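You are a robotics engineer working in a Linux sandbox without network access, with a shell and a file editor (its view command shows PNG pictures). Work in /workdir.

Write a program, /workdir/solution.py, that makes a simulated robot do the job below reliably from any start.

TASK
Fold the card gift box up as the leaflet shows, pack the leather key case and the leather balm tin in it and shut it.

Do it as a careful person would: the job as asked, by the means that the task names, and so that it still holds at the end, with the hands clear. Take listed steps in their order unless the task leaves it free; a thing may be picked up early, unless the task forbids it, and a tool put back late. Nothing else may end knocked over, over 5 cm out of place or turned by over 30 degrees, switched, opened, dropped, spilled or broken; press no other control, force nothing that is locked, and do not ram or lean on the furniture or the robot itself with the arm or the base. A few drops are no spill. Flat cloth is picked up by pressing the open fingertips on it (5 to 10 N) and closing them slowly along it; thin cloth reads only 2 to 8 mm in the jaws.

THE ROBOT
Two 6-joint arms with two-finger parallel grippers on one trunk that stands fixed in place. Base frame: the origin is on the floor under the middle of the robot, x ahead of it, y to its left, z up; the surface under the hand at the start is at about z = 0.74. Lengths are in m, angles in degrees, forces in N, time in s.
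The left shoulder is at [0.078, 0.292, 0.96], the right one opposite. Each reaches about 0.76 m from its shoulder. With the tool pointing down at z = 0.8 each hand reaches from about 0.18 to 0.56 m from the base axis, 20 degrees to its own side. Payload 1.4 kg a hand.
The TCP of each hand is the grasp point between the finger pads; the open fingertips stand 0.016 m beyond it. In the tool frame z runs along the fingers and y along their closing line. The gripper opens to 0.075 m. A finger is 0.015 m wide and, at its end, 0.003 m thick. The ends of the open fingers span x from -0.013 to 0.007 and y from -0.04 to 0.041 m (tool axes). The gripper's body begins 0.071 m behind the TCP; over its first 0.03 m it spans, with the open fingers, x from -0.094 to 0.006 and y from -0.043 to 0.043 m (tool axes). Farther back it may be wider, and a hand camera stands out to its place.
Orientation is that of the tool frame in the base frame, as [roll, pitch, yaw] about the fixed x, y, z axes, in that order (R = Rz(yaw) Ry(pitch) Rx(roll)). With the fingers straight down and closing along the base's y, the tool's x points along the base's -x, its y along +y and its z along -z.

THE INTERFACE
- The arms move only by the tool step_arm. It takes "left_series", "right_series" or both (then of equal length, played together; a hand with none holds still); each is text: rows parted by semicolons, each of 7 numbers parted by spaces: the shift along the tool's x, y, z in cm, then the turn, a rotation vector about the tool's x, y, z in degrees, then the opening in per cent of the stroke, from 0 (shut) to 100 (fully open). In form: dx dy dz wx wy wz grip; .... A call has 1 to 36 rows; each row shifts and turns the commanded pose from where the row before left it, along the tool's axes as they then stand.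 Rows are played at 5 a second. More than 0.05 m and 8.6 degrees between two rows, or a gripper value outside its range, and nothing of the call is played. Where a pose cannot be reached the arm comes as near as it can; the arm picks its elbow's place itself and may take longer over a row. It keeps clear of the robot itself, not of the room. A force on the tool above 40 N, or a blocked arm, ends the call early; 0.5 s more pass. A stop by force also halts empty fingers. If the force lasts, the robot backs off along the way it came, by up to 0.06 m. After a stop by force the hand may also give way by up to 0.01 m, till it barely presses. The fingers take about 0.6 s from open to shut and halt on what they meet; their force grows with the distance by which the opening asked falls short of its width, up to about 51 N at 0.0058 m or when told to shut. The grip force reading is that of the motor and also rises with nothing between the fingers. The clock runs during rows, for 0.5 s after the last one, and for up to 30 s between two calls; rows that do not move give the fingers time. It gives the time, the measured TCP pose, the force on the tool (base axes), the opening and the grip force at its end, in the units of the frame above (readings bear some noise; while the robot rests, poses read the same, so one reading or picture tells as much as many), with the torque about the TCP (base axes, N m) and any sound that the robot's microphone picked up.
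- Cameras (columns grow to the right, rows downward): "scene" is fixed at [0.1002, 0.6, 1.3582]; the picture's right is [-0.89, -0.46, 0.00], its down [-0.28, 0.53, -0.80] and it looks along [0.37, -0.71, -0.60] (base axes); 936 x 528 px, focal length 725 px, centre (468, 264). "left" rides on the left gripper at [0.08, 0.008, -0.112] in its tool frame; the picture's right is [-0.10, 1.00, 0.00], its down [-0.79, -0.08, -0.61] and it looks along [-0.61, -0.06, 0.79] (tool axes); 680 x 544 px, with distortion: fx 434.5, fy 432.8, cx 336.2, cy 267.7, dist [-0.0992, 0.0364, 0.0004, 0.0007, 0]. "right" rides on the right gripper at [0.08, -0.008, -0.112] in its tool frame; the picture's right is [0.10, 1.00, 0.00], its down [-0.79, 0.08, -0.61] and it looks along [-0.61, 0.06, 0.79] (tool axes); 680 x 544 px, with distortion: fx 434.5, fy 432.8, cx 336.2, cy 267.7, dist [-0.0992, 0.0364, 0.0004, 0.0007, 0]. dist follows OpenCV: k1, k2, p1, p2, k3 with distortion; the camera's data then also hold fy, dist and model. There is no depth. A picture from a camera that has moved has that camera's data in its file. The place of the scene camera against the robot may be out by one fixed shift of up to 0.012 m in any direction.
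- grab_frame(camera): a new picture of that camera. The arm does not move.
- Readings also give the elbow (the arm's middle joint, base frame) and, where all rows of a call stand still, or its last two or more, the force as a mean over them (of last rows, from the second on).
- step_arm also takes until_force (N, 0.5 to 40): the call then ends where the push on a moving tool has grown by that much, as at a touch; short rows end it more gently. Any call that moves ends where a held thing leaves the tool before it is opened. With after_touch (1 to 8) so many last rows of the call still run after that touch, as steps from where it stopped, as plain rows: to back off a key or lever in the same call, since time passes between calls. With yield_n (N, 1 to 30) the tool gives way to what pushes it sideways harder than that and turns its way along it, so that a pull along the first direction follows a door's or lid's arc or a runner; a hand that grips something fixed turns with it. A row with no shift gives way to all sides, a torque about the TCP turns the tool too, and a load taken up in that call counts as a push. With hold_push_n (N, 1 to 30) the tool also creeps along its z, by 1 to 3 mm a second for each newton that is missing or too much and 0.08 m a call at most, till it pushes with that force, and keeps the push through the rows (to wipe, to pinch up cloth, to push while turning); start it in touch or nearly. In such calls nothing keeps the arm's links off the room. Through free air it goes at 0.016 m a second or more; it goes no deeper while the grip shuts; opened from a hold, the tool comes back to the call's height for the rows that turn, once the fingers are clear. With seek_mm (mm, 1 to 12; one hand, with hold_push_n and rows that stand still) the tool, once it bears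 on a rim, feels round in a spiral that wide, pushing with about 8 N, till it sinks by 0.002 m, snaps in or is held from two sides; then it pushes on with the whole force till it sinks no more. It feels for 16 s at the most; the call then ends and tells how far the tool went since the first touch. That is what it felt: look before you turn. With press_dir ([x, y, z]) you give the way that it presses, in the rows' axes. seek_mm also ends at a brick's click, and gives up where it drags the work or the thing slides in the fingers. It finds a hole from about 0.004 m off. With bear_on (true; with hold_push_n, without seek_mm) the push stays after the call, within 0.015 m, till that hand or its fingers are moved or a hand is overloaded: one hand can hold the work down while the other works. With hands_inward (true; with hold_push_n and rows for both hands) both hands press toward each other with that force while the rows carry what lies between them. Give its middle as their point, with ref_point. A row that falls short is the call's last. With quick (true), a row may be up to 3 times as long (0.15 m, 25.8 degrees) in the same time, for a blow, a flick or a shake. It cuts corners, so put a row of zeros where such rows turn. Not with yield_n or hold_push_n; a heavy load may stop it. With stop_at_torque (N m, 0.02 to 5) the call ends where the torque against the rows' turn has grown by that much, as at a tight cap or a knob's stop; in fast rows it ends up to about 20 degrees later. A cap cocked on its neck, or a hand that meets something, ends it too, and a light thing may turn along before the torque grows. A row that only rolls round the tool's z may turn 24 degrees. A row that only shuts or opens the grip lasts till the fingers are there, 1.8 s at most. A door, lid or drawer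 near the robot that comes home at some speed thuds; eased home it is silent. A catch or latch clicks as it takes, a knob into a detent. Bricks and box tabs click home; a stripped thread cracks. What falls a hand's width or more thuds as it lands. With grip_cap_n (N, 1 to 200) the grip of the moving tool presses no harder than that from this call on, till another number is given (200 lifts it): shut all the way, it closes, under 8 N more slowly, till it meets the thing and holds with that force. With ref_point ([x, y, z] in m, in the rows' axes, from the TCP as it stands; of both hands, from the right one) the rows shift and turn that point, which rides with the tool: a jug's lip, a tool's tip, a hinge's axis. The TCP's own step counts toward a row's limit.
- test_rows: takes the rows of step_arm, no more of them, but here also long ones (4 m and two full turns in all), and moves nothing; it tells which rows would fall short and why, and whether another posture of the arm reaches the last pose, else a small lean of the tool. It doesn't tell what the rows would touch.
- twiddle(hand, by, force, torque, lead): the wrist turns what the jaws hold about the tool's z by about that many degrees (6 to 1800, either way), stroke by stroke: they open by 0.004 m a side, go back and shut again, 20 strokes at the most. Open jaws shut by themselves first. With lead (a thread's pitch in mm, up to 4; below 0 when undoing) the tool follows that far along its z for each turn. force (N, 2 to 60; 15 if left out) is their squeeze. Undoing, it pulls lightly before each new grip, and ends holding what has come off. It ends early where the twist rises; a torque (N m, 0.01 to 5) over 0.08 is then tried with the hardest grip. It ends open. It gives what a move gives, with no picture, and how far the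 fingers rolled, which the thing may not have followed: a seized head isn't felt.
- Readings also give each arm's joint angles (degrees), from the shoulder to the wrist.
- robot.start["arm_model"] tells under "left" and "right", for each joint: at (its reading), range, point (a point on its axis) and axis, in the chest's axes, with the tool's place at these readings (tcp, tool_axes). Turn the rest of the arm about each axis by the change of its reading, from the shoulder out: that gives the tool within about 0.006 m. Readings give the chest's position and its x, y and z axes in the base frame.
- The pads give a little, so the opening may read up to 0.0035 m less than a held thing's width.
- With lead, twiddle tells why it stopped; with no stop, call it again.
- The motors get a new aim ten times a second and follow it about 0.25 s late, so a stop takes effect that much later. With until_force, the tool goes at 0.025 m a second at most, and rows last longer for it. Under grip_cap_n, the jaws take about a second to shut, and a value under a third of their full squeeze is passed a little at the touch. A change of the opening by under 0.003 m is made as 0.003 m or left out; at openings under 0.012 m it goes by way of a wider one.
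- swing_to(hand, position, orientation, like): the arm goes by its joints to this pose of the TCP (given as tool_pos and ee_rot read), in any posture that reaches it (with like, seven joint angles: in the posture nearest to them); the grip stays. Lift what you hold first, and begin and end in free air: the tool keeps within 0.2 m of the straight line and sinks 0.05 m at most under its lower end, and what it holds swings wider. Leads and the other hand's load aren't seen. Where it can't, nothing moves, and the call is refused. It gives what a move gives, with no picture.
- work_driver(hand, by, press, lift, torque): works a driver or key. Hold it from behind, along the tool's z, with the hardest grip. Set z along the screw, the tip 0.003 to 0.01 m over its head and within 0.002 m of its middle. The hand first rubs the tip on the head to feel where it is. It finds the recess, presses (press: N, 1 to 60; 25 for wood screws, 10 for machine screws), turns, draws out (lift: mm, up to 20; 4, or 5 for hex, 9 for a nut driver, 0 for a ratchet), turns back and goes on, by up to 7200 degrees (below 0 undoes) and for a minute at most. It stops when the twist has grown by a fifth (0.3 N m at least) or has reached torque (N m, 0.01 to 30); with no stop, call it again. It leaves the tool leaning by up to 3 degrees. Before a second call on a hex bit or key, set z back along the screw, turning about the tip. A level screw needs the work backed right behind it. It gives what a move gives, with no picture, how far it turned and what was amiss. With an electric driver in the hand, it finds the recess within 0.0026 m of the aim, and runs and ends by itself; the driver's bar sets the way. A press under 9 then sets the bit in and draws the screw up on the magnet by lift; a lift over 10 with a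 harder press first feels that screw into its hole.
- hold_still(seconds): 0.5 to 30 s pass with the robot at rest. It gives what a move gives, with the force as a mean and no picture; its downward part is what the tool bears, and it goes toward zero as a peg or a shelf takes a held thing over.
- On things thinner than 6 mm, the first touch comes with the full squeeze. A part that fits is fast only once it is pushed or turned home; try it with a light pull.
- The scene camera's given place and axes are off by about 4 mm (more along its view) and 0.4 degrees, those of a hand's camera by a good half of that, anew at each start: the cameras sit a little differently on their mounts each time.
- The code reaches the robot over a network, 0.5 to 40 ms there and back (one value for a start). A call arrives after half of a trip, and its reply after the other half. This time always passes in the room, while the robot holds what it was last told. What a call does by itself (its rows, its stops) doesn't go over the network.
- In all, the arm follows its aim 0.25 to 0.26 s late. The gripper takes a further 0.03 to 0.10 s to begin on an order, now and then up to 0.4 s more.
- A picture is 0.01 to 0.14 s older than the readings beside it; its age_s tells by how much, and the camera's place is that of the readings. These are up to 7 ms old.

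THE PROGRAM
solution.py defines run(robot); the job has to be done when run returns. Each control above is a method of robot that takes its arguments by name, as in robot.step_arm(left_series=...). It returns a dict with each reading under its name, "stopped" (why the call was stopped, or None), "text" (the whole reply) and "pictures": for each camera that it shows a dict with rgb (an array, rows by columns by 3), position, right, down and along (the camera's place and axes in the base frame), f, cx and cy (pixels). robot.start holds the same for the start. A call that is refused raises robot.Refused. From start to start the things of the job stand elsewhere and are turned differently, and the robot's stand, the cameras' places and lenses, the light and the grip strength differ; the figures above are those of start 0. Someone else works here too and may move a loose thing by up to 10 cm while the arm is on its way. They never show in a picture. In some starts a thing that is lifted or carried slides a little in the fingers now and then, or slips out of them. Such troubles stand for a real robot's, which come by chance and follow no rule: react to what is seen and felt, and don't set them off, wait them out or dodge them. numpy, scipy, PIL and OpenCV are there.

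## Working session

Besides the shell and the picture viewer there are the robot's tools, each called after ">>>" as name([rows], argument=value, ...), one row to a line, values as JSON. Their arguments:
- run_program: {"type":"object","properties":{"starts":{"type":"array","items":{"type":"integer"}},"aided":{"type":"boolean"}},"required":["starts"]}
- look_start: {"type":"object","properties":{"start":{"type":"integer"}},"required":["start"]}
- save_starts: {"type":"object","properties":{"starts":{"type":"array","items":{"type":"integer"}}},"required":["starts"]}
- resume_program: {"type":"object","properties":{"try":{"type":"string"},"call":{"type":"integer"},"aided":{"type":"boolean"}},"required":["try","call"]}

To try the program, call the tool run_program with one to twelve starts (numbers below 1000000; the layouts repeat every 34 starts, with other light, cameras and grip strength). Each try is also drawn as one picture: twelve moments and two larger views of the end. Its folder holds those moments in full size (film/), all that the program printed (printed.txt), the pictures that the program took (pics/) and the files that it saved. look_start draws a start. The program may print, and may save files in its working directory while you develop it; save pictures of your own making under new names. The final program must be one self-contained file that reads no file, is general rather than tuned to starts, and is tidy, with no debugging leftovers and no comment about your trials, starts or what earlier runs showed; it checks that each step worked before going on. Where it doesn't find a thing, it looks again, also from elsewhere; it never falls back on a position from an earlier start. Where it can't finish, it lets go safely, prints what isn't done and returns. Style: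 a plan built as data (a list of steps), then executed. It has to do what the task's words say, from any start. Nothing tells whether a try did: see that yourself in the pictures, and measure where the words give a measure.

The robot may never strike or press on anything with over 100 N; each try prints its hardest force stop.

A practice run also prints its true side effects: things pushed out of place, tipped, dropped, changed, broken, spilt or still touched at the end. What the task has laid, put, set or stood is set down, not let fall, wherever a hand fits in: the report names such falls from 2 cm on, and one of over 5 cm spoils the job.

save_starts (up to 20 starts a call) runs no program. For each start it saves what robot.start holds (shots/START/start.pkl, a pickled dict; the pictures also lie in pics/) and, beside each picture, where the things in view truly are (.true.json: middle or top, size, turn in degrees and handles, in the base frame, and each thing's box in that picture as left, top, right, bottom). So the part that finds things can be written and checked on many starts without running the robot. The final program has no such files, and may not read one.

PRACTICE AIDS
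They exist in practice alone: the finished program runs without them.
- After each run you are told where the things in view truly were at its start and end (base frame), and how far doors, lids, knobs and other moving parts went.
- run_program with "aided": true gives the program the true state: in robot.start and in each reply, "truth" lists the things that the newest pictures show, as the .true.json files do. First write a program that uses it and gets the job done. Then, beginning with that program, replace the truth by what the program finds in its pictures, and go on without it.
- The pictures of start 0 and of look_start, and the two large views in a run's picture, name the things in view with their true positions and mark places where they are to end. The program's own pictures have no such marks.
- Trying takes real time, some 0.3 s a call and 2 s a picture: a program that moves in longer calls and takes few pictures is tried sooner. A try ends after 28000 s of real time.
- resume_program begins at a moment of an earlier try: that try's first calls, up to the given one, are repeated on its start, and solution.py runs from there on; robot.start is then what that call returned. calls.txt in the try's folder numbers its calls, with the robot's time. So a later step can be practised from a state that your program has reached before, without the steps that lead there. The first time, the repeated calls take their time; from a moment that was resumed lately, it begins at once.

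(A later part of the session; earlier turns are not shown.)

```bash
cd /workdir && cat src/a_geo.py src/b_arm.py src/c_box.py
```

```text
"""Folds the card gift box, packs the key case and the balm tin in it and shuts it.

Lengths are in mm, angles in degrees, forces in N. Poses are 4 x 4 matrices; the pose
of a hand is that of the point between its fingertips, with the tool's axes.
"""
import re
from collections import namedtuple

import cv2
import numpy as np
from numpy.linalg import inv, norm
from scipy.spatial import cKDTree

TABLE = 740.0
X, Y, Z = np.eye(3)


class Failure(Exception):
    """A step that could not be done."""


# ---------------------------------------------------------------- geometry

def sin(degrees):
    return np.sin(np.radians(degrees))


def cos(degrees):
    return np.cos(np.radians(degrees))


def bearing(x, y):
    return np.degrees(np.arctan2(y, x))


def wrap(degrees):
    return (degrees + 180) % 360 - 180


def ramp(values, low, high):
    return np.clip((values - low) / (high - low), 0, 1)


def unit(v):
    v = np.asarray(v, float)
    return v / (norm(v, axis=-1, keepdims=True) + 1e-12)


def pose(point, axes=None):
    T = np.eye(4)
    T[:3, 3] = point
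    if axes is not None:
        T[:3, :3] = axes
    return T


def shift(x=0.0, y=0.0, z=0.0):
    return pose((x, y, z))


def twist(v):
    """The pose for a shift and a rotation vector."""
    return pose(v[:3], cv2.Rodrigues(np.radians(np.asarray(v[3:6], float)))[0])


def untwist(T):
    R = T[:3, :3]
    axis = np.array([R[2, 1] - R[1, 2], R[0, 2] - R[2, 0], R[1, 0] - R[0, 1]])
    if np.trace(R) < -0.9:
        return np.r_[T[:3, 3], np.degrees(cv2.Rodrigues(R)[0].ravel())]
    return np.r_[T[:3, 3], unit(axis) * bearing(np.trace(R) - 1, norm(axis))]


def turn(axis, degrees, about=(0, 0, 0)):
    R = cv2.Rodrigues(np.radians(degrees) * np.asarray(axis, float))[0]
    return pose(about - R @ about, R)


def carry(T, points):
    return np.asarray(points, float) @ T[:3, :3].T + T[:3, 3]


def blend(A, B, share):
    step = untwist(inv(A) @ B)
    return A @ twist(step * share)


def apart(A, B):
    step = untwist(inv(A) @ B)
    return norm(step[:3]), norm(step[3:])


def on_table(x, y, yaw=0.0, height=0.0):
    return shift(x, y, TABLE + height) @ turn(Z, yaw)


def yaw_of(T):
    return bearing(T[0, 0], T[1, 0])


def hand_pose(tip, heading, dip=0.0, roll=0.0):
    """Fingers down at tip, the camera toward heading; dip lowers the camera, roll leans the hand to its own +y."""
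    return pose(tip) @ turn(Z, heading) @ turn(X, 180 + roll) @ turn(Y, -dip)


def block(xs, ys, zs):
    return np.array([(x, y, z) for x in xs for y in ys for z in zs], float)


# ---------------------------------------------------------------- the arms

SIGN = {'left': 1.0, 'right': -1.0}
UPPER_ARM, FOREARM, FOREARM_BEND, WRIST = 264.0, 252.2, 13.76, 73.9
TIP_BEYOND_TCP = 15.0
WRIST_IN_HAND = np.array([-43.9, 0.0, -166.4 - TIP_BEYOND_TCP])
LIMITS = np.array([[-148, 173], [-88, 118], [2, 175], [-88, 88], [2, 178], [-118, 118]], float)
STROKE = 75.0
SQUEEZE = 200           # the grip cap that sets no limit
LINK_MASSES = [(1, (0, 0, 132), 1.2), (2, (-50, 0, 120), 1.0), (3, (0, 0, 60), 0.45),
               (4, (0, 0, 20), 0.4), (5, (0, 0, 80), 0.6)]
STIFFNESS = np.array([80, 80, 80, 15, 10, 10.0])            # of the joints' servos, N m / rad
MOST_GIVE = 21.0                                            # the turn by which the hand may trail its command
LAG = np.array([0.25, 0.5, 0.35, 0.24, 0.26, 0.24])         # by which friction holds a joint back
SAG = np.array([0, 0.048, 0.025, 0.71, 0, 0])               # unread bend under gravity, degrees / N m
SLACK = np.array([-0.14, -0.02, -0.01, -0.025, -0.04, -0.04])
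FLAW_SPREAD = np.array([1, 1, 1, 4, 1, 4, .5, .5, .5, .25, .25, .25, 15, 15, 4])

Aim = namedtuple('Aim', 'pose gap push')


def shoulder(side):
    return np.array([60.0, 300.0 * SIGN[side], 960.0])


def link_poses(side, q):
    s = SIGN[side]
    steps = [pose(shoulder(side)) @ turn(Z, -s * q[0]),
             shift(20) @ turn(Y, q[1]),
             shift(z=UPPER_ARM) @ turn(Y, q[2]),
             shift(-FOREARM * sin(FOREARM_BEND), 0, FOREARM * cos(FOREARM_BEND)) @ turn(Y, q[3]),
             shift(z=WRIST) @ turn(X, -s * (q[4] - 90)),
             turn(Z, -s * q[5]),
             pose(-WRIST_IN_HAND)]
    links = steps[:1]
    for step in steps[1:]:
        links.append(links[-1] @ step)
    return links


def solve_joints(side, T):
    """The joint angles for a pose of the hand, and the reach that is left over."""
    s = SIGN[side]
    w = carry(T, WRIST_IN_HAND) - shoulder(side)
    azimuth = bearing(w[0], w[1])
    R = (turn(Z, -azimuth) @ T)[:3, :3]
    pitch = bearing(R[2, 2], R[0, 2]) % 360
    lean = np.degrees(np.arcsin(np.clip(-R[1, 2], -1, 1)))
    out, up = np.hypot(w[0], w[1]) - 20 - WRIST * sin(pitch), w[2] - WRIST * cos(pitch)
    span = np.hypot(out, up)
    bend = np.degrees(np.arccos(np.clip((span**2 - UPPER_ARM**2 - FOREARM**2) / (2 * UPPER_ARM * FOREARM), -1, 1)))
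    lift = bearing(up, out) - bearing(UPPER_ARM + FOREARM * cos(bend), FOREARM * sin(bend))
    elbow = bend + FOREARM_BEND
    q = np.array([-s * azimuth, lift, elbow, pitch - lift - elbow, 90 - s * lean, -s * bearing(R[1, 1], R[1, 0])])
    return q, UPPER_ARM + FOREARM - 4 - span


def sag(side, q):
    links = link_poses(side, q)
    torque = [sum(0.00981 * mass * (carry(links[k], middle) - links[j][:3, 3]) @ links[0][:3, 0]
                  for k, middle, mass in LINK_MASSES if k >= j) for j in range(6)]
    return SAG * torque


def lens_mount(side):
    s = SIGN[side]
    right, along = np.array([-0.0971 * s, 0.9953, 0.0011]), np.array([-0.6099, -0.0594 * s, 0.7902])
    u, _, v = np.linalg.svd(np.array([right, np.cross(along, right), along]).T)
    return pose([79.0, 7.9 * s, -112.2 - TIP_BEYOND_TCP], u @ v)


def read_pose(reply, side):
    roll, pitch, yaw = reply[side + '_ee_rot']
    return (pose(np.array(reply[side + '_tool_pos']) * 1000) @ turn(Z, yaw) @ turn(Y, pitch) @ turn(X, roll)
            @ shift(z=TIP_BEYOND_TCP))


class Arm:
    """One arm: what it reads, what it was told, and how it differs from its readings.

    flaws holds the offsets of the six joints, the fingertips, the camera's turn and the shoulder.
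    """

    def __init__(self, side, reply):
        self.side = side
        self.flaws, self.lens = np.zeros(15), np.zeros(3)
        self.q = solve_joints(side, read_pose(reply, side))[0]
        self.slack, self.trim = np.zeros(6), np.zeros(6)
        self.asked_gap = STROKE
        self.note(reply)
        self.told, self.adrift = self.read, False
        self.stay()

    def note(self, reply):
        self.joints = reply[self.side + '_joint angles']
        self.read = read_pose(reply, self.side)
        q = solve_joints(self.side, self.read)[0]
        self.slack = np.clip(self.slack + (q - self.q) / 0.3, -1, 1)
        self.q = q
        self.force = np.array(reply.get(self.side + '_mean force', reply[self.side + '_ft_force']))
        self.gap = reply[self.side + '_finger_gap'] * 1000
        self.squeeze = reply[self.side + '_grip_force']

    def stay(self):
        """Takes the place where the arm has stopped for its aim."""
        self.goal, self.lead = self.q, np.zeros(6)
        self.aim = Aim(self.pose_at(self.q), self.asked_gap, np.zeros(6))

    def pose_at(self, q, bend=None, flaws=None):
        flaws = self.flaws if flaws is None else flaws
        bend = sag(self.side, q) if bend is None else bend
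        return pose(flaws[12:]) @ link_poses(self.side, q + flaws[:6] + bend)[-1] @ pose(flaws[6:9] + 1.6 * X)

    @property
    def bend(self):
        return sag(self.side, self.q) + SLACK * self.slack

    @property
    def pose(self):
        return self.pose_at(self.q, self.bend)

    @property
    def lack(self):
        return apart(self.pose, self.aim.pose)[0]

    def mount(self, flaws=None):
        flaws = self.flaws if flaws is None else flaws
        return pose(self.lens) @ lens_mount(self.side) @ twist(np.r_[0, 0, 0, flaws[9:12]])

    def joints_for(self, T):
        """The readings at which the hand truly has this pose, and the margin to the arm's limits."""
        q, reach = solve_joints(self.side, pose(-self.flaws[12:]) @ T @ pose(-self.flaws[6:9] - 1.6 * X))
        q = q - self.flaws[:6] - sag(self.side, q)
        return q, min(reach, (q - LIMITS[:, 0]).min(), (LIMITS[:, 1] - q).min())

    def tell(self, aim):
        """The pose to command, so that the soft joints reach the aim and exert its push."""
        q = self.joints_for(aim.pose)[0]
        self.lead = np.clip(self.lead + (q - self.goal) / 0.1, -1, 1)
        self.trim = self.trim * np.exp(-np.abs(q - self.goal).max() / 25)
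        self.goal, self.aim, self.asked_gap = q, aim, aim.gap
        links, s = link_poses(self.side, q), SIGN[self.side]
        axes = [-s * links[0][:3, 2], links[1][:3, 1], links[2][:3, 1], links[3][:3, 1],
                -s * links[4][:3, 0], -s * links[5][:3, 2]]
        torque = np.array([axis @ (np.cross(links[6][:3, 3] - link[:3, 3], aim.push[:3]) + aim.push[3:])
                           for axis, link in zip(axes, links)]) / 1000
        give = np.degrees(torque / STIFFNESS)
        give *= MOST_GIVE / max(np.hypot(give[1:4].sum(), give[4]), MOST_GIVE)
        told = q + LAG * self.lead + self.trim + give
        self.told = link_poses(self.side, np.clip(told, LIMITS[:, 0] + 0.5, LIMITS[:, 1] - 0.5))[-1]
        return self.told


class Way:
    """The aims that one hand is to go through, one to a row, built leg by leg."""

    def __init__(self, arm):
        self.arm, self.aims, self.last = arm, [], arm.aim

    def add(self, T=None, gap=None, push=None):
        """push is a force in the base frame, with or without a torque (N mm) about the fingertips."""
        push = self.last.push if push is None else np.r_[push, 0, 0, 0][:6]
        self.last = Aim(self.last.pose if T is None else T, self.last.gap if gap is None else gap, push)
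        self.aims.append(self.last)
        return self

    def to(self, T=None, gap=None, push=None, step=30.0, swivel=7.0, rows=1):
        """Goes straight to a pose, while the push changes evenly."""
        start, T = self.last, self.last.pose if T is None else T
        push = start.push if push is None else np.r_[push, 0, 0, 0][:6]
        length, angle = apart(start.pose, T)
        rows = int(np.ceil(max(length / step, angle / swivel, rows)))
        for share in np.arange(1, rows + 1) / rows:
            self.add(blend(start.pose, T, share), gap, start.push + (push - start.push) * share)
        return self

    def by(self, offset, **how):
        return self.to(pose(offset) @ self.last.pose, **how)

    def swing(self, T, gap=None, step=38.0):
        """Goes to a pose by the joints."""
        start, end = self.arm.joints_for(self.last.pose)[0], self.arm.joints_for(T)[0]
        length, angle = apart(self.last.pose, T)
        rows = int(np.ceil(max(np.abs(end - start).max() / 7, length / step, angle / 7.5, 1)))
        for share in np.arange(1, rows) / rows:
            self.add(self.arm.pose_at(start + (end - start) * share), gap, (0, 0, 0))
        return self.add(T, gap, (0, 0, 0))

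    def wait(self, rows, gap=None):
        return self.to(gap=gap, rows=rows)


class Rig:
    """The robot with its two arms."""

    def __init__(self, robot):
        self.robot = robot
        self.arms = {side: Arm(side, robot.start) for side in SIGN}
        self.left, self.right = self.arms['left'], self.arms['right']
        self.heard = ''

    def note(self, reply):
        self.heard += reply['text']
        for arm in self.arms.values():
            arm.note(reply)

    def play(self, *ways, carrying=False, **options):
        """Plays the ways together. Unless they are carrying, it goes on where the fingers lose touch with the card."""
        ways = {way.arm.side: way for way in ways}
        at = {side: arm.told for side, arm in self.arms.items()}
        stops = []
        for i in range(max(len(way.aims) for way in ways.values())):
            for way in ways.values():
                if i < len(way.aims):
                    way.arm.tell(way.aims[i])
            stops.append({side: (arm.told, arm.asked_gap) for side, arm in self.arms.items()})
        moving = list(ways)
        for _ in range(8):
            stopped, done = self.send(at, stops, moving, options)
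            for arm in self.arms.values():
                arm.adrift |= bool(stopped)
            if carrying or 'held thing' not in (stopped or ''):
                break
            at, moving = {side: arm.read for side, arm in self.arms.items()}, list(SIGN)
            stops = [stops[done]] * 2 + stops[done:]
        if stopped:
            for side, arm in self.arms.items():
                arm.told = stops[done][side][0] if stopped == 'out of reach' else arm.read
                arm.stay()
            raise Failure('the robot stopped early (%s)' % stopped)

    def send(self, at, stops, sides, options):
        """Sends the rows from one commanded pose through the stops. Returns why and at which stop it ended early."""
        rows, owners = {side: [] for side in sides}, []
        for i, stop in enumerate(stops):
            legs = {side: [T @ shift(z=-TIP_BEYOND_TCP) for T in (at[side], stop[side][0])] for side in sides}
            parts = int(np.ceil(max(max(length / 47, angle / 8.3, 1e-9)
                                    for length, angle in (apart(*leg) for leg in legs.values()))))
            for side, leg in legs.items():
                poses = [blend(*leg, k / parts) for k in range(parts + 1)]
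                for A, B in zip(poses, poses[1:]):
                    row = np.r_[untwist(inv(A) @ B) * [.1, .1, .1, 1, 1, 1], np.clip(stop[side][1] / STROKE * 100, 0, 100)]
                    rows[side].append(' '.join('%.4f' % v for v in row))
            owners += [i] * parts
            at = {side: stop[side][0] for side in sides}
        cuts = np.linspace(0, len(owners), int(np.ceil(len(owners) / 36)) + 1).astype(int)
        for first, last in zip(cuts, cuts[1:]):
            reply = self.robot.step_arm(**{side + '_series': '; '.join(rows[side][first:last]) for side in sides}, **options)
            self.note(reply)
            stopped = reply['stopped'] or ('out of reach' if 'out of reach' in reply['text'] else None)
            if stopped:
                row = re.search(r'row (\d+)', stopped)
                return stopped, owners[min(first + int(row[1]), last) - 1 if row else last - 1]
        return None, len(stops)

    def settle(self, *arms, within=1.0):
        """In free air: takes up what the hands still lack of their aims."""
        for _ in range(3):
            off = [arm for arm in arms if arm.lack > within]
            if not off:
                break
            for arm in off:
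                if arm.lack > 18:
                    raise Failure('something is in the way of the %s hand' % arm.side)
                lack = arm.goal - arm.q
                back = (lack * arm.lead < 0) & (np.abs(lack) > 0.08)
                arm.lead = np.where(back, np.sign(lack), arm.lead)
                arm.trim = arm.trim + np.clip(lack, -1.5, 1.5) * np.where(back, 0.5, 0.9)
            self.play(*[Way(arm).wait(2) for arm in off])

    def realign(self, arm):
        """In free air: sets the commanded pose anew, which since a stop is known only roughly."""
        if arm.adrift:
            T = arm.told @ shift(z=-TIP_BEYOND_TCP)
            orientation = [bearing(T[2, 2], T[2, 1]), bearing(np.hypot(T[0, 0], T[1, 0]), -T[2, 0]), yaw_of(T)]
            self.note(self.robot.swing_to(hand=arm.side, position=(T[:3, 3] / 1000).tolist(),
                                          orientation=[float(angle) for angle in orientation], like=list(arm.joints)))
            arm.adrift = False

    def rest(self, seconds):
        self.note(self.robot.hold_still(seconds=seconds))

    def picture(self, camera):
        return self.robot.grab_frame(camera=camera)['pictures'][camera]


# ---------------------------------------------------------------- the box

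# The box's frame lies in the middle of the base's card, with y toward the lid.
# A panel hangs on its parent by a hinge; out is the way from the hinge over the flat panel.
Panel = namedtuple('Panel', 'parent hinge out outline')
CARD = 3.0
MIDDLES = {'base': 0.0, 'back': 190.0}          # the y of the middle of the box's footing, by the panel that it rests on


def both_halves(half):
    return half + [(-x, y) for x, y in half[::-1]]


PANELS = {
    'base': Panel(None, None, None, both_halves([(86.5, -66.5), (86.5, 66.5)])),
    'front': Panel('base', (0, -66.5), (0, -1), both_halves([(88, -117.5), (88, -66.5)])),
    'top': Panel('front', (0, -117.5), (0, -1), both_halves([(84.3, -124.5), (84.3, -121), (88, -121), (88, -117.5)])),
    'inner': Panel('top', (0, -124.5), (0, -1), both_halves(
        [(30.5, -175.8), (32, -178.7), (64.5, -178.7), (66, -175.8), (81.2, -175.8), (84.1, -124.5)])),
    'back': Panel('base', (0, 66.5), (0, 1), both_halves([(87, 66.5), (87, 118)])),
    'lid': Panel('back', (0, 118), (0, 1), both_halves([(83, 118), (83, 240.5)])),
    'flap': Panel('lid', (0, 240.5), (0, 1), both_halves([(77.5, 240.5), (65.5, 283.5)])),
}
for _mark, _s in (('+', 1), ('-', -1)):
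    for _name, _parent, _hinge, _out, _outline in (
            ('side', 'base', (86.5, 0), (1, 0), [(86.5, -65.5), (138, -65.5), (138, 64), (86.5, 64)]),
            ('front ear', 'side' + _mark, (113, -63.5), (0, -1),
             [(90.4, -125.3), (126, -125.3), (136.2, -106), (136.2, -63.5), (90.4, -63.5)]),
            ('back ear', 'side' + _mark, (113, 63.5), (0, 1),
             [(90.5, 63.5), (136.2, 63.5), (136.2, 102), (126, 121), (90.5, 121)]),
            ('wing', 'lid', (82.5, 195), (1, 0),
             [(82.5, 124), (88, 124.8), (94.2, 127.2), (100.3, 132.1), (107.5, 140.1), (116.5, 153.7),
              (125.4, 170), (125.4, 218), (82.5, 233)])):
        PANELS[_name + _mark] = Panel(_parent, (_hinge[0] * _s, _hinge[1]), (_out[0] * _s, _out[1]),
                                      [(x * _s, y) for x, y in _outline][::_s])
OUTLINES = {name: np.c_[panel.outline, np.zeros(len(panel.outline))] for name, panel in PANELS.items()}


class Box:
    """Where the box lies, how far each of its creases is bent, and which panel rests on the table."""

    def __init__(self, place, angles=None, resting='base'):
        self.place, self.resting = place, resting
        self.angles = dict.fromkeys(list(PANELS)[1:], 0.0) | (angles or {})

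    def at(self, place, resting=None):
        return Box(place, self.angles, resting or self.resting)

    def bent(self, angles):
        return Box(self.place, self.angles | angles, self.resting)

    def panels(self):
        poses = {'base': np.eye(4)}
        for name, angle in self.angles.items():
            parent, hinge, out, _ = PANELS[name]
            poses[name] = poses[parent] @ turn((out[1], -out[0], 0), angle, np.array([*hinge, 0.0]))
        ground = self.place @ inv(poses[self.resting])
        return {name: ground @ T for name, T in poses.items()}

    def outlines(self):
        return [carry(T, OUTLINES[name]) for name, T in self.panels().items()]

    def corners(self):
        return np.vstack(self.outlines())

    @property
    def middle(self):
        return carry(self.place, (0, MIDDLES[self.resting], 0))

    @property
    def top(self):
        return self.corners()[:, 2].max() - TABLE

    @property
    def tilt(self):
        return self.angles['back'] if self.resting == 'back' else 0.0

    def crease(self, name):
        """A frame on the crease, fixed to the parent: x along it, y out over the flat panel, z up from it."""
        parent, hinge, out, _ = PANELS[name]
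        return self.panels()[parent] @ shift(*hinge) @ turn(Z, bearing(*out) - 90)


def box_at(x, y, yaw):
    return on_table(x, y, yaw, CARD / 2)
```

```bash
cd /workdir && cat src/f_job.py src/g_meet.py
```

```text
# ---------------------------------------------------------------- the workplace

PLATE = (np.array([-100, -470, 780]), np.array([130, 470, 880]))      # under the robot's shoulders
PLACE_SPREAD = np.array([15, 15, 3.0])
SIGHT = unit((-0.4, 0, 0.92))           # in the tool's axes, the middle of what the fingers leave free of a picture
OVERVIEWS = [((300, 330, 1000), 190, 8), ((300, 150, 1000), 180, 5), ((390, 130, 990), 100, 10)]
MISFIT = 0.1                            # a box that fits a picture worse than this is not the one it shows
STANDING = ('side+', 'side-', 'back', 'wing+', 'wing-', 'flap')         # panels that nothing holds where they were folded to

Stance = namedtuple('Stance', 'arm q bend')
Sight = namedtuple('Sight', 'stance camera whiten')


def sights_of(views, blank):
    """Where the cameras were against the flat blank, and how surely, in the views that show it well."""
    model_doubt = np.diag([0.5] * 3 + [0.1] * 3)**2
    fits = [(view, fit_box(view, blank, (0.01, 0.01), (15, 5), {}, FAR_SEARCH)) for view in views]
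    return [Sight(view.stance, inv(blank.place) @ fit.camera, inv(np.linalg.cholesky(fit.scatter[3:9, 3:9] + model_doubt)))
            for view, fit in fits if fit.share > 0.85]


def fit_flaws(arms, sights, place):
    """Finds the arms' flaws. Returns the blank's place and how badly the sights agree."""
    def placed(x):
        return place @ shift(x[-3], x[-2]) @ turn(Z, x[-1])

    def misses(x):
        parts = []
        for (arm, q, bend), camera, whiten in sights:
            flaws = x[15 * arms.index(arm):][:15]
            parts.append(whiten @ untwist(inv(placed(x) @ camera) @ arm.pose_at(q, bend, flaws) @ arm.mount(flaws)))
        return np.r_[np.ravel(parts), x / np.r_[np.tile(FLAW_SPREAD, len(arms)), PLACE_SPREAD]]

    x = np.zeros(15 * len(arms) + 3)
    miss = misses(x)
    slopes = np.array([(misses(step) - miss) / 1e-3 for step in np.eye(len(x)) * 1e-3]).T
    for round_ in range(6):
        weight = np.ones(len(miss)) if round_ < 2 else 1 / np.sqrt(1 + (miss / 2.5)**2)
        x = x - np.linalg.lstsq(slopes * weight[:, None], miss * weight, rcond=None)[0]
        miss = misses(x)
    for i, arm in enumerate(arms):
        arm.flaws = x[15 * i:][:15]
        arm.aim = arm.aim._replace(pose=arm.pose_at(arm.goal))
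    return placed(x), np.sqrt(np.mean(miss[:-len(x)]**2))


def between_arms(left, right):
    """How much room is left between the arms, with the hands at these poses."""
    clouds = []
    for side, T in (('left', left), ('right', right)):
        parts = arm_parts(side, T, 20)
        clouds.append([np.vstack(parts[:2]), np.vstack([filled(part) for part in parts[2:6]]),
                       np.vstack([filled(part) for part in parts[6:]])])
    needed = ((20, 28, 40), (28, 40, 45), (40, 45, 45))
    return min(cKDTree(ours).query(theirs)[0].min() - needed[i][k]
               for i, ours in enumerate(clouds[0]) for k, theirs in enumerate(clouds[1]))


def looking(side, point, height, *how):
    """The hand, so high over the table, whose camera has the point well in view."""
    T = hand_pose((0, 0, TABLE + height), *how)
    eye, sight = (T @ lens_mount(side))[:3, 3], T[:3, :3] @ SIGHT
    return shift(*(point - eye - sight * (point[2] - eye[2]) / sight[2])[:2]) @ T


def homeward(arm, point):
    return bearing(*(shoulder(arm.side) - point)[:2])


class Bench:
    """The robot at its table, with what it knows of the things on it."""

    def __init__(self, robot):
        self.rig = Rig(robot)
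        self.left, self.right = self.rig.left, self.rig.right
        self.box, self.table, self.things = None, None, {}
        self.attempt = 0

    def other(self, arm):
        return self.right if arm is self.left else self.left

    def room(self, arm, T, gap=STROKE):
        """How much room, in mm or degrees, a pose leaves to the arm's limits, the robot, the table and the leaflet."""
        q, margin = arm.joints_for(T)
        if margin < 0:
            return margin
        parts = arm_parts(arm.side, T, gap)
        points = np.vstack([filled(part) for part in parts[2:6]] + parts[:2] + parts[7:])
        read = carry(link_poses(arm.side, q)[-1] @ inv(T), points)
        plate = norm(np.maximum(np.maximum(PLATE[0] - read, read - PLATE[1]), 0), axis=1).min() - 34
        off = read - shoulder(arm.side)
        plate = min(plate, np.hypot(norm(off[:, :2], axis=1), np.maximum(off[:, 2] - 40, 0) * 1.5).min() - 85)
        leaflet = to_leaflet(self.table, points).min() - 10 if self.table else np.inf
        return min(2 * margin, plate, leaflet, 2 * (np.vstack(parts[2:])[:, 2].min() - TABLE - 6))

    def roomiest(self, arm, options, poses_for, beside=(), enough=12.0):
        """The first option whose poses leave enough room, else the one that leaves the most; and that room.

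        beside lists poses that the other hand takes meanwhile.
        """
        best, most = None, -np.inf
        for option in options:
            least = np.inf
            for T in poses_for(option):
                least = min(least, self.room(arm, T))
                for U in beside:
                    if least > most:
                        least = min(least, between_arms(*((T, U) if arm is self.left else (U, T))))
                if least <= most:
                    break
            if least > most:
                best, most = option, least
            if most >= enough:
                break
        return best, most

    def choose(self, arm, options, poses_for, beside=(), enough=12.0):
        option, room = self.roomiest(arm, options, poses_for, beside, enough)
        if room < 0:
            raise Failure('the %s hand cannot reach there' % arm.side)
        return option

    def over(self, arm, T, height):
        """The pose lifted to a height above the table, and drawn in or out as far as the reach asks."""
        rise = max(TABLE + height - T[2, 3], 0)
        inward = unit((shoulder(arm.side) - T[:3, 3]) * (1, 1, 0))
        poses = [pose(rise * (Z + share * inward)) @ T for share in (0, 0.15, -0.15, 0.3, -0.3, 0.5)]
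        return max(poses, key=lambda U: min(self.room(arm, U), 10))

    def travel(self, arm, T, gap=None):
        """A way that rises, swings over what stands on the table and comes down on T."""
        way, height = Way(arm), max(100, self.box.top + 35) if self.box else 230
        way.to(self.over(arm, way.last.pose, height), push=0 * Z)
        return way.swing(self.over(arm, T, height), gap).to(T)

    def park(self, *arms):
        homes = {arm: hand_pose((230, 450 * SIGN[arm.side], 950), 180 + 40 * SIGN[arm.side]) for arm in arms}
        ways = [self.travel(arm, T) for arm, T in homes.items() if apart(arm.aim.pose, T)[0] > 30]
        if ways:
            self.rig.play(*ways)
        for arm in arms:
            self.rig.realign(arm)

    def hover(self, arm, point, heading=None, height=135.0):
        """Parks the other hand and brings this one's camera over a point, turned as near to heading as it reaches."""
        heading = homeward(arm, point) if heading is None else heading
        height = max(height, self.box.top + 30)
        options = [(heading + by, dip) for by in (0, 25, -25, 50, -50, 90, -90, 135, -135, 180) for dip in (0, 12, 24, 36)]
        how = self.choose(arm, options, lambda how: [looking(arm.side, point, height, *how)])
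        self.park(self.other(arm))
        self.rig.play(self.travel(arm, looking(arm.side, point, height, *how), STROKE).wait(2), grip_cap_n=SQUEEZE)
        self.rig.realign(arm)

    def view(self, arm):
        view = View(self.rig.picture(arm.side), arm.pose @ arm.mount())
        view.stance = Stance(arm, arm.q, arm.bend)
        own = hand_parts(arm.side, arm.gap)[:3] + [block((9,), (-62, 62), (-105, -80))]
        view.hide([carry(arm.pose, part) for part in own], 12)
        other = self.other(arm)
        view.hide(arm_parts(other.side, other.pose, other.gap), 15)
        return view

    def overview(self):
        """Pictures of the whole table from both hands, from other places at each attempt."""
        arms, views = (self.left, self.right), []
        aside = np.array([(0, 0, 0), (50, 0, -10), (-25, 40, 0), (70, 60, -15)])[self.attempt % 4]
        for tip, heading, dip in OVERVIEWS:
            self.rig.play(*[self.travel(arm, hand_pose((tip + aside) * (1, SIGN[arm.side], 1), heading * SIGN[arm.side], dip),
                                        0).wait(2) for arm in arms])
            views += [self.view(arm) for arm in arms]
        return views

    def survey_poses(self, arm, count=8):
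        """Poses as unlike as can be from which the hand's camera sees the blank."""
        rng, middle, found = np.random.default_rng(1 + self.attempt), carry(self.box.place, (0, 30, 0)), []
        for _ in range(1500):
            how = homeward(arm, middle) + rng.uniform(-110, 110), rng.uniform(-30, 35), rng.uniform(-35, 35)
            if hand_pose((0, 0, 0), *how)[2, :3] @ SIGHT < -0.55:
                T = looking(arm.side, middle + np.r_[rng.uniform(-60, 60, 2), 0], rng.uniform(85, 140), *how)
                if self.room(arm, T) > 25:
                    found.append(T)
            if len(found) == 50:
                break
        if len(found) < count:
            raise Failure('the %s hand cannot look at the blank' % arm.side)
        joints = np.array([arm.joints_for(T)[0] for T in found])
        scaled, picks = joints / joints.std(0), [int(joints[:, 5].argmin())]
        while len(picks) < count:
            picks.append(int(norm(scaled[:, None] - scaled[picks], axis=2).min(1).argmax()))
        return [found[i] for i in sorted(picks, key=lambda i: joints[i, 5])]

    def calibrate(self, sights, overview):
        """Learns from the sights where the hands truly are, and then where the blank, the table and the leaflet lie."""
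        if len(sights) < 2:
            raise Failure('the blank does not show well')
        place, miss = fit_flaws([self.left, self.right], sights, self.box.place)
        for view in overview:
            arm, q, bend = view.stance
            view.camera = arm.pose_at(q, bend) @ arm.mount()
        self.box = Box(place)
        self.table = find_table(overview, self.box)
        if self.table is None:
            raise Failure('the leaflet does not show')
        return miss

    def survey(self):
        """Finds everything on the table, and calibrates the arms by looking at the flat blank from many sides."""
        self.box = None
        overview = self.overview()
        self.box = find_blank(overview)
        if self.box is None:
            raise Failure('the blank does not show')
        sights = sights_of(overview, self.box)
        self.calibrate(sights, overview)
        for arm in (self.right, self.left):
            self.park(self.other(arm))
            views = []
            for T in self.survey_poses(arm):
                self.rig.play((Way(arm).swing(T) if views else self.travel(arm, T, STROKE)).wait(2))
                views.append(self.view(arm))
            more = sights_of(views, self.box)
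            if len(more) < 5:
                raise Failure('the blank does not show well')
            sights += more
            arm.lens = lens_offset(views, arm.side, arm.gap)
        if self.calibrate(sights, overview) > 2.5:
            raise Failure('the views of the blank disagree')
        for name in THINGS:
            score, place = max((find_thing(view, name, self.table) for view in overview), key=lambda match: match[0])
            if score > 0.28:
                self.things[name] = place

    def find(self, name, height=0.0):
        """Looks for a thing from near by: where it was last seen, then all over the table."""
        points = [self.things.pop(name)[:3, 3]] if name in self.things else []
        points += [np.array([self.table.near + x, y, TABLE]) for y in (300, 130, 400, -40) for x in (110, 260)]
        for _ in range(len(points) + 3):
            point = points.pop(0)
            self.hover(self.left, point)
            score, place = find_thing(self.view(self.left), name, self.table, height)
            if score > 0.4 and norm((place[:3, 3] - point)[:2]) < 70:
                self.things[name] = place
                return place
            if score > 0.33 and norm((place[:3, 3] - point)[:2]) > 30:
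                points.insert(0, place[:3, 3])
            else:
                points.append(point)
        raise Failure('the %s does not show' % name)

    def look(self, arm, boxes, spread, creases):
        """Searches a hand's picture about each of the boxes. Takes the best find if it fits, and tells whether."""
        view = self.view(arm)
        silhouette = Silhouette(view, self.table, self.things)
        seen = max((track_box(view, silhouette, box, spread, creases) for box in boxes), key=silhouette.score)
        if silhouette.misfit(seen) > MISFIT / 4:
            more = {name: 12.0 for name in STANDING if seen.angles[name] > 20} | creases
            other = track_box(view, silhouette, seen, (15, 5), more)
            if silhouette.misfit(other) < silhouette.misfit(seen) / 3:
                seen, creases = other, more
        if silhouette.misfit(seen) > MISFIT or silhouette.score(seen) < 500:
            return False
        news = {name: seen.angles[name] - self.box.angles[name] for name in creases}
        self.box = seen.bent({name: self.box.angles[name] + by * ramp(abs(by), 0, 16) for name, by in news.items()})
        return True

    def inspect(self, arm, creases=(), heading=None, doubt=12.0, alike=()):
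        """Measures where the box lies and how far the named creases are bent; alike lists other likely sets of angles."""
        def middle():
            return np.mean([self.box.middle] + [carry(self.box.panels()[name], OUTLINES[name].mean(0)) for name in creases], 0)

        self.hover(arm, middle(), heading, 155)
        if not self.look(arm, [self.box.bent(angles) for angles in ({}, *alike)], (10, 3), dict.fromkeys(creases, doubt)):
            self.relocate(creases, arm)
            self.hover(arm, middle(), heading, 155)
            self.look(arm, [self.box], (10, 3), dict.fromkeys(creases, doubt))

    def relocate(self, creases, first):
        """Looks for the box from high up and from several sides, in case it was moved or has tipped."""
        middle = self.box.corners().mean(0)
        restings = ('base', 'back') if 20 < self.box.angles['back'] < 70 else ('base',)
        for reach in (0, 100, -100):
            for arm in (first, self.other(first)):
                self.hover(arm, middle + reach * SIGN[arm.side] * Y, height=220)
                if self.look(arm, [self.box.at(self.box.place, resting) for resting in restings], (35, 10),
                             dict.fromkeys(creases, 30.0)):
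                    return
        raise Failure('the box does not show as it should')


# ---------------------------------------------------------------- how a hand meets the card

KEPT = 0.595            # a crease keeps this share of the angle at which it is held
BACK_RESTS = 42.0       # the back wall keeps less, under the weight of the lid
AJAR = 145.0            # how far the lid has swung from flat while its flap is bent in
TUCKED = 110.0          # how far the flap is then bent
LID_HINGE = np.array([0, 66.5, 51.5])
SIDES, FRONT = ('side+', 'side-'), ('front', 'top', 'inner')
ROLLED_IN = dict.fromkeys(FRONT + SIDES + ('front ear+', 'front ear-'), 90.0)


def length_of(name):
    """How far a panel stands out from its crease."""
    return ((np.array(PANELS[name].outline) - PANELS[name].hinge) @ PANELS[name].out).max()


def steps(start, end, step):
    return np.linspace(start, end, int(abs(end - start) / step) + 2)[1:]


def ways_across(dips, alongs=(0,)):
    """Ways to set the fingers across a crease: the hand's heading and dip, and the place along the crease."""
    return [(heading, dip, along) for dip in dips for along in alongs for heading in (0, 180)]


def at_crease(frame, how, roll, out, up):
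    """The hand with its fingers across a crease, rolled about it; up counts from the card's top."""
    heading, dip, along = how
    return (frame @ shift(along, out, up + CARD / 2 + 5 * sin(abs(dip))) @ turn(X, roll)
            @ hand_pose((0, 0, 0), heading, dip))


def by_faces(frame, how, angle, grip=25.0):
    """The hand that holds a panel by its faces, with the fingertips at grip from the crease."""
    heading, dip, along = how
    return frame @ turn(X, angle - 90) @ hand_pose((along, 0, grip), heading, dip)


def by_wall(box, name, how):
    """The hand that holds a side or the double front wall from above."""
    if name == 'front':
        return by_faces(box.crease(name) @ shift(y=-3.5), how, 90, 16)
    return by_faces(box.crease(name), how, box.angles[name], 30)


def fits_in(name, how):
    """Whether the inner finger of a hand that holds a wall so stays clear of the panels at the wall's ends."""
    box = Box(np.eye(4), ROLLED_IN)
    x, _, z = carry(inv(box.crease(name)) @ by_wall(box, name, how), filled(FINGER)).T
    return abs(x[z < 58]).max() < (76 if name == 'front' else 54)


def bending(frame, how, angle, peak, grip, length):
    """Pose, gap and push of the hand that bends a panel over.

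    Where the hand cannot lean as far as the peak, the fingers part and the upper one presses on.
    """
    lean = min(angle - 90, 62 if peak < 150 else 50)
    gap = CARD + (length - grip + 5) * sin(angle - 90 - lean)
    T = frame @ turn(X, angle) @ shift(how[2], grip, -CARD / 2) @ turn(X, lean - angle) @ shift(y=-gap / 2)
    push = np.interp(angle - 90 - lean, (0, 12), (5, 12))
    return T @ hand_pose((0, 0, 0), *how[:2]), gap if angle > 91 + lean else 0.0, -push * frame[:3, 2]


def folding(box, name, how, peak):
    """The outermost poses of a hand that folds a flat panel up."""
    frame, length = box.crease(name), length_of(name)
    return [at_crease(frame, how, -2.3, length - 26, 25), bending(frame, how, peak + 2, peak, length - 18, length)[0],
            at_crease(frame, how, 20, 17, 11), by_faces(frame, how, 87, length + 15)]


def by_top_edge(box, name, how, angle, lift=0.0):
    """The hand that holds an upright ear from above."""
    heading, dip = how[:2]
    frame = box.crease(name)
    up = np.sign(frame[2, 0])
    return frame @ turn(X, angle) @ shift(up * (4 + lift), 40) @ turn(Y, 90 * up) @ hand_pose((0, 0, 0), 90 + heading, dip)


def standing(box, spot, heading, dip, lift=0.0):
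    """The hand with its fingertips standing on a spot of the flat card."""
    return hand_pose(carry(box.place, (*spot, CARD / 2 + lift + 5 * sin(abs(dip)))), heading, dip)


def rolling(box, how, front, over, off=0.0):
    """Pose, gap and push of the hand whose upper finger raises the front wall and rolls its upper part over.

    The lower finger then backs the front wall from outside.
    """
    frame = box.crease('front')
    panel = box.bent({'front': front, 'top': over / 2, 'inner': over / 2}).panels()['inner']
    touch = (0, -np.interp(over, (20, 90, 115, 150), (160, 156, 159, 171)),
             -CARD / 2 - off - 18 * sin(max(50 - front - over, 0)))
    _, out, up = carry(inv(frame) @ panel, touch)
    lean = np.interp(front + over, (20, 90, 150, 180, 210, 240), (50, 40, 38, 26, 14, 0))
    out, up = out + np.interp(over, (60, 120), (3, 0)), max(up - CARD / 2, -1)
    if over > 60:
        gap = np.clip((54 * cos(front) + np.interp(over, (60, 80, 105), (20, 16, 2)) - out) / cos(lean), 0, 62)
    else:
        gap = np.interp(up, (20, 70), (0, 60))
    T = at_crease(frame, how, -lean, out + gap / 2 * cos(lean), up - gap / 2 * sin(lean))
    push = panel[:3, 2] * np.interp(over, (15, 40), (2, 6))
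    push = push * (1, 1, 0) * np.interp(over, (70, 100), (1, 0)) + Z * min(push[2], np.interp(over, (90, 120), (9, -2)))
    return T, gap, push


def behind_wall(box, how, off=0.0):
    """The hand whose shut fingers push the back wall from outside, just under the lid."""
    wall = box.panels()['back']
    lean = np.interp(90 - np.degrees(np.arcsin(np.clip(wall[2, 2], -1, 1))), (50, 90), (62, 35))
    return (pose(carry(wall, (how[2], 104, -CARD / 2 - 2.5 - off))) @ turn(Z, yaw_of(box.place)) @ turn(X, -lean)
            @ hand_pose((0, 0, 0), *how[:2]))


def on_lid(box, how, swung, off=0.0):
    """The hand whose shut fingers push the lid from behind, when it has swung so far from flat."""
    lid = box.bent({'back': min(swung, 90), 'lid': max(swung - 90, 0)}).panels()['lid']
    _, out, up = carry(inv(box.crease('back')) @ lid, (0, 192, -CARD - off))
    return at_crease(box.crease('back'), how, -np.interp(swung, (50, 90, 150, 180), (58, 45, 38, 34)), out, up - CARD / 2)


def at_front(box, how, y, z, lean):
    """The hand that leans out over the front wall, its shut fingertips at y and z of the box."""
    return at_crease(box.crease('front'), how, -lean, PANELS['front'].hinge[1] - y, z - CARD / 2)


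def at_flap(box, how, swung, bent, off=0.0):
    """The hand whose shut fingers bear on the flap's edge, the fingertips a little under it."""
    flap = box.bent({'back': 90, 'lid': swung - 90, 'flap': bent}).panels()['flap']
    _, y, z = carry(inv(box.place) @ flap, (0, 283.5, -CARD / 2))
    lean = np.interp(bent, (70, TUCKED), (0, 18))
    return at_front(box, how, y - 4 - off + 11 * sin(lean), z - 11, lean)


def around(place, how, lift=0.0):
    """The hand with its fingers around a thing: how gives its turn against the thing, its dip and its roll."""
    askew, dip, roll = how
    return hand_pose(place[:3, 3] + (5 + 5 * sin(abs(dip)) + 35 * sin(abs(roll)) + lift) * Z, yaw_of(place) + askew, dip, roll)


def lies_between(start, goal):
    """The ways in which the box lies as it slides, turns and tips from one lie to another."""
    middle = (0, 50, 0)
    spin, tilt = wrap(yaw_of(goal.place) - yaw_of(start.place)), goal.tilt - start.tilt
    run = carry(goal.place, middle) - carry(start.place, middle)
    lies = []
    for share in steps(0, 1, 1 / max(norm(run) / 18, abs(spin) / 5, abs(tilt) / 5, 2)):
        place = pose(run * share) @ turn(Z, spin * share, carry(start.place, middle)) @ start.place
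        lies.append(start.at(place @ turn(X, -start.tilt - tilt * share, np.array([0, 66.5, -CARD / 2])), 'base'))
    return lies[:-1] + [goal]


def lies_near(box, goal, slack):
    run, spin = apart(box.place @ shift(y=50), goal.place @ shift(y=50))
    return run < slack and spin < slack / 3 and box.resting == goal.resting
```

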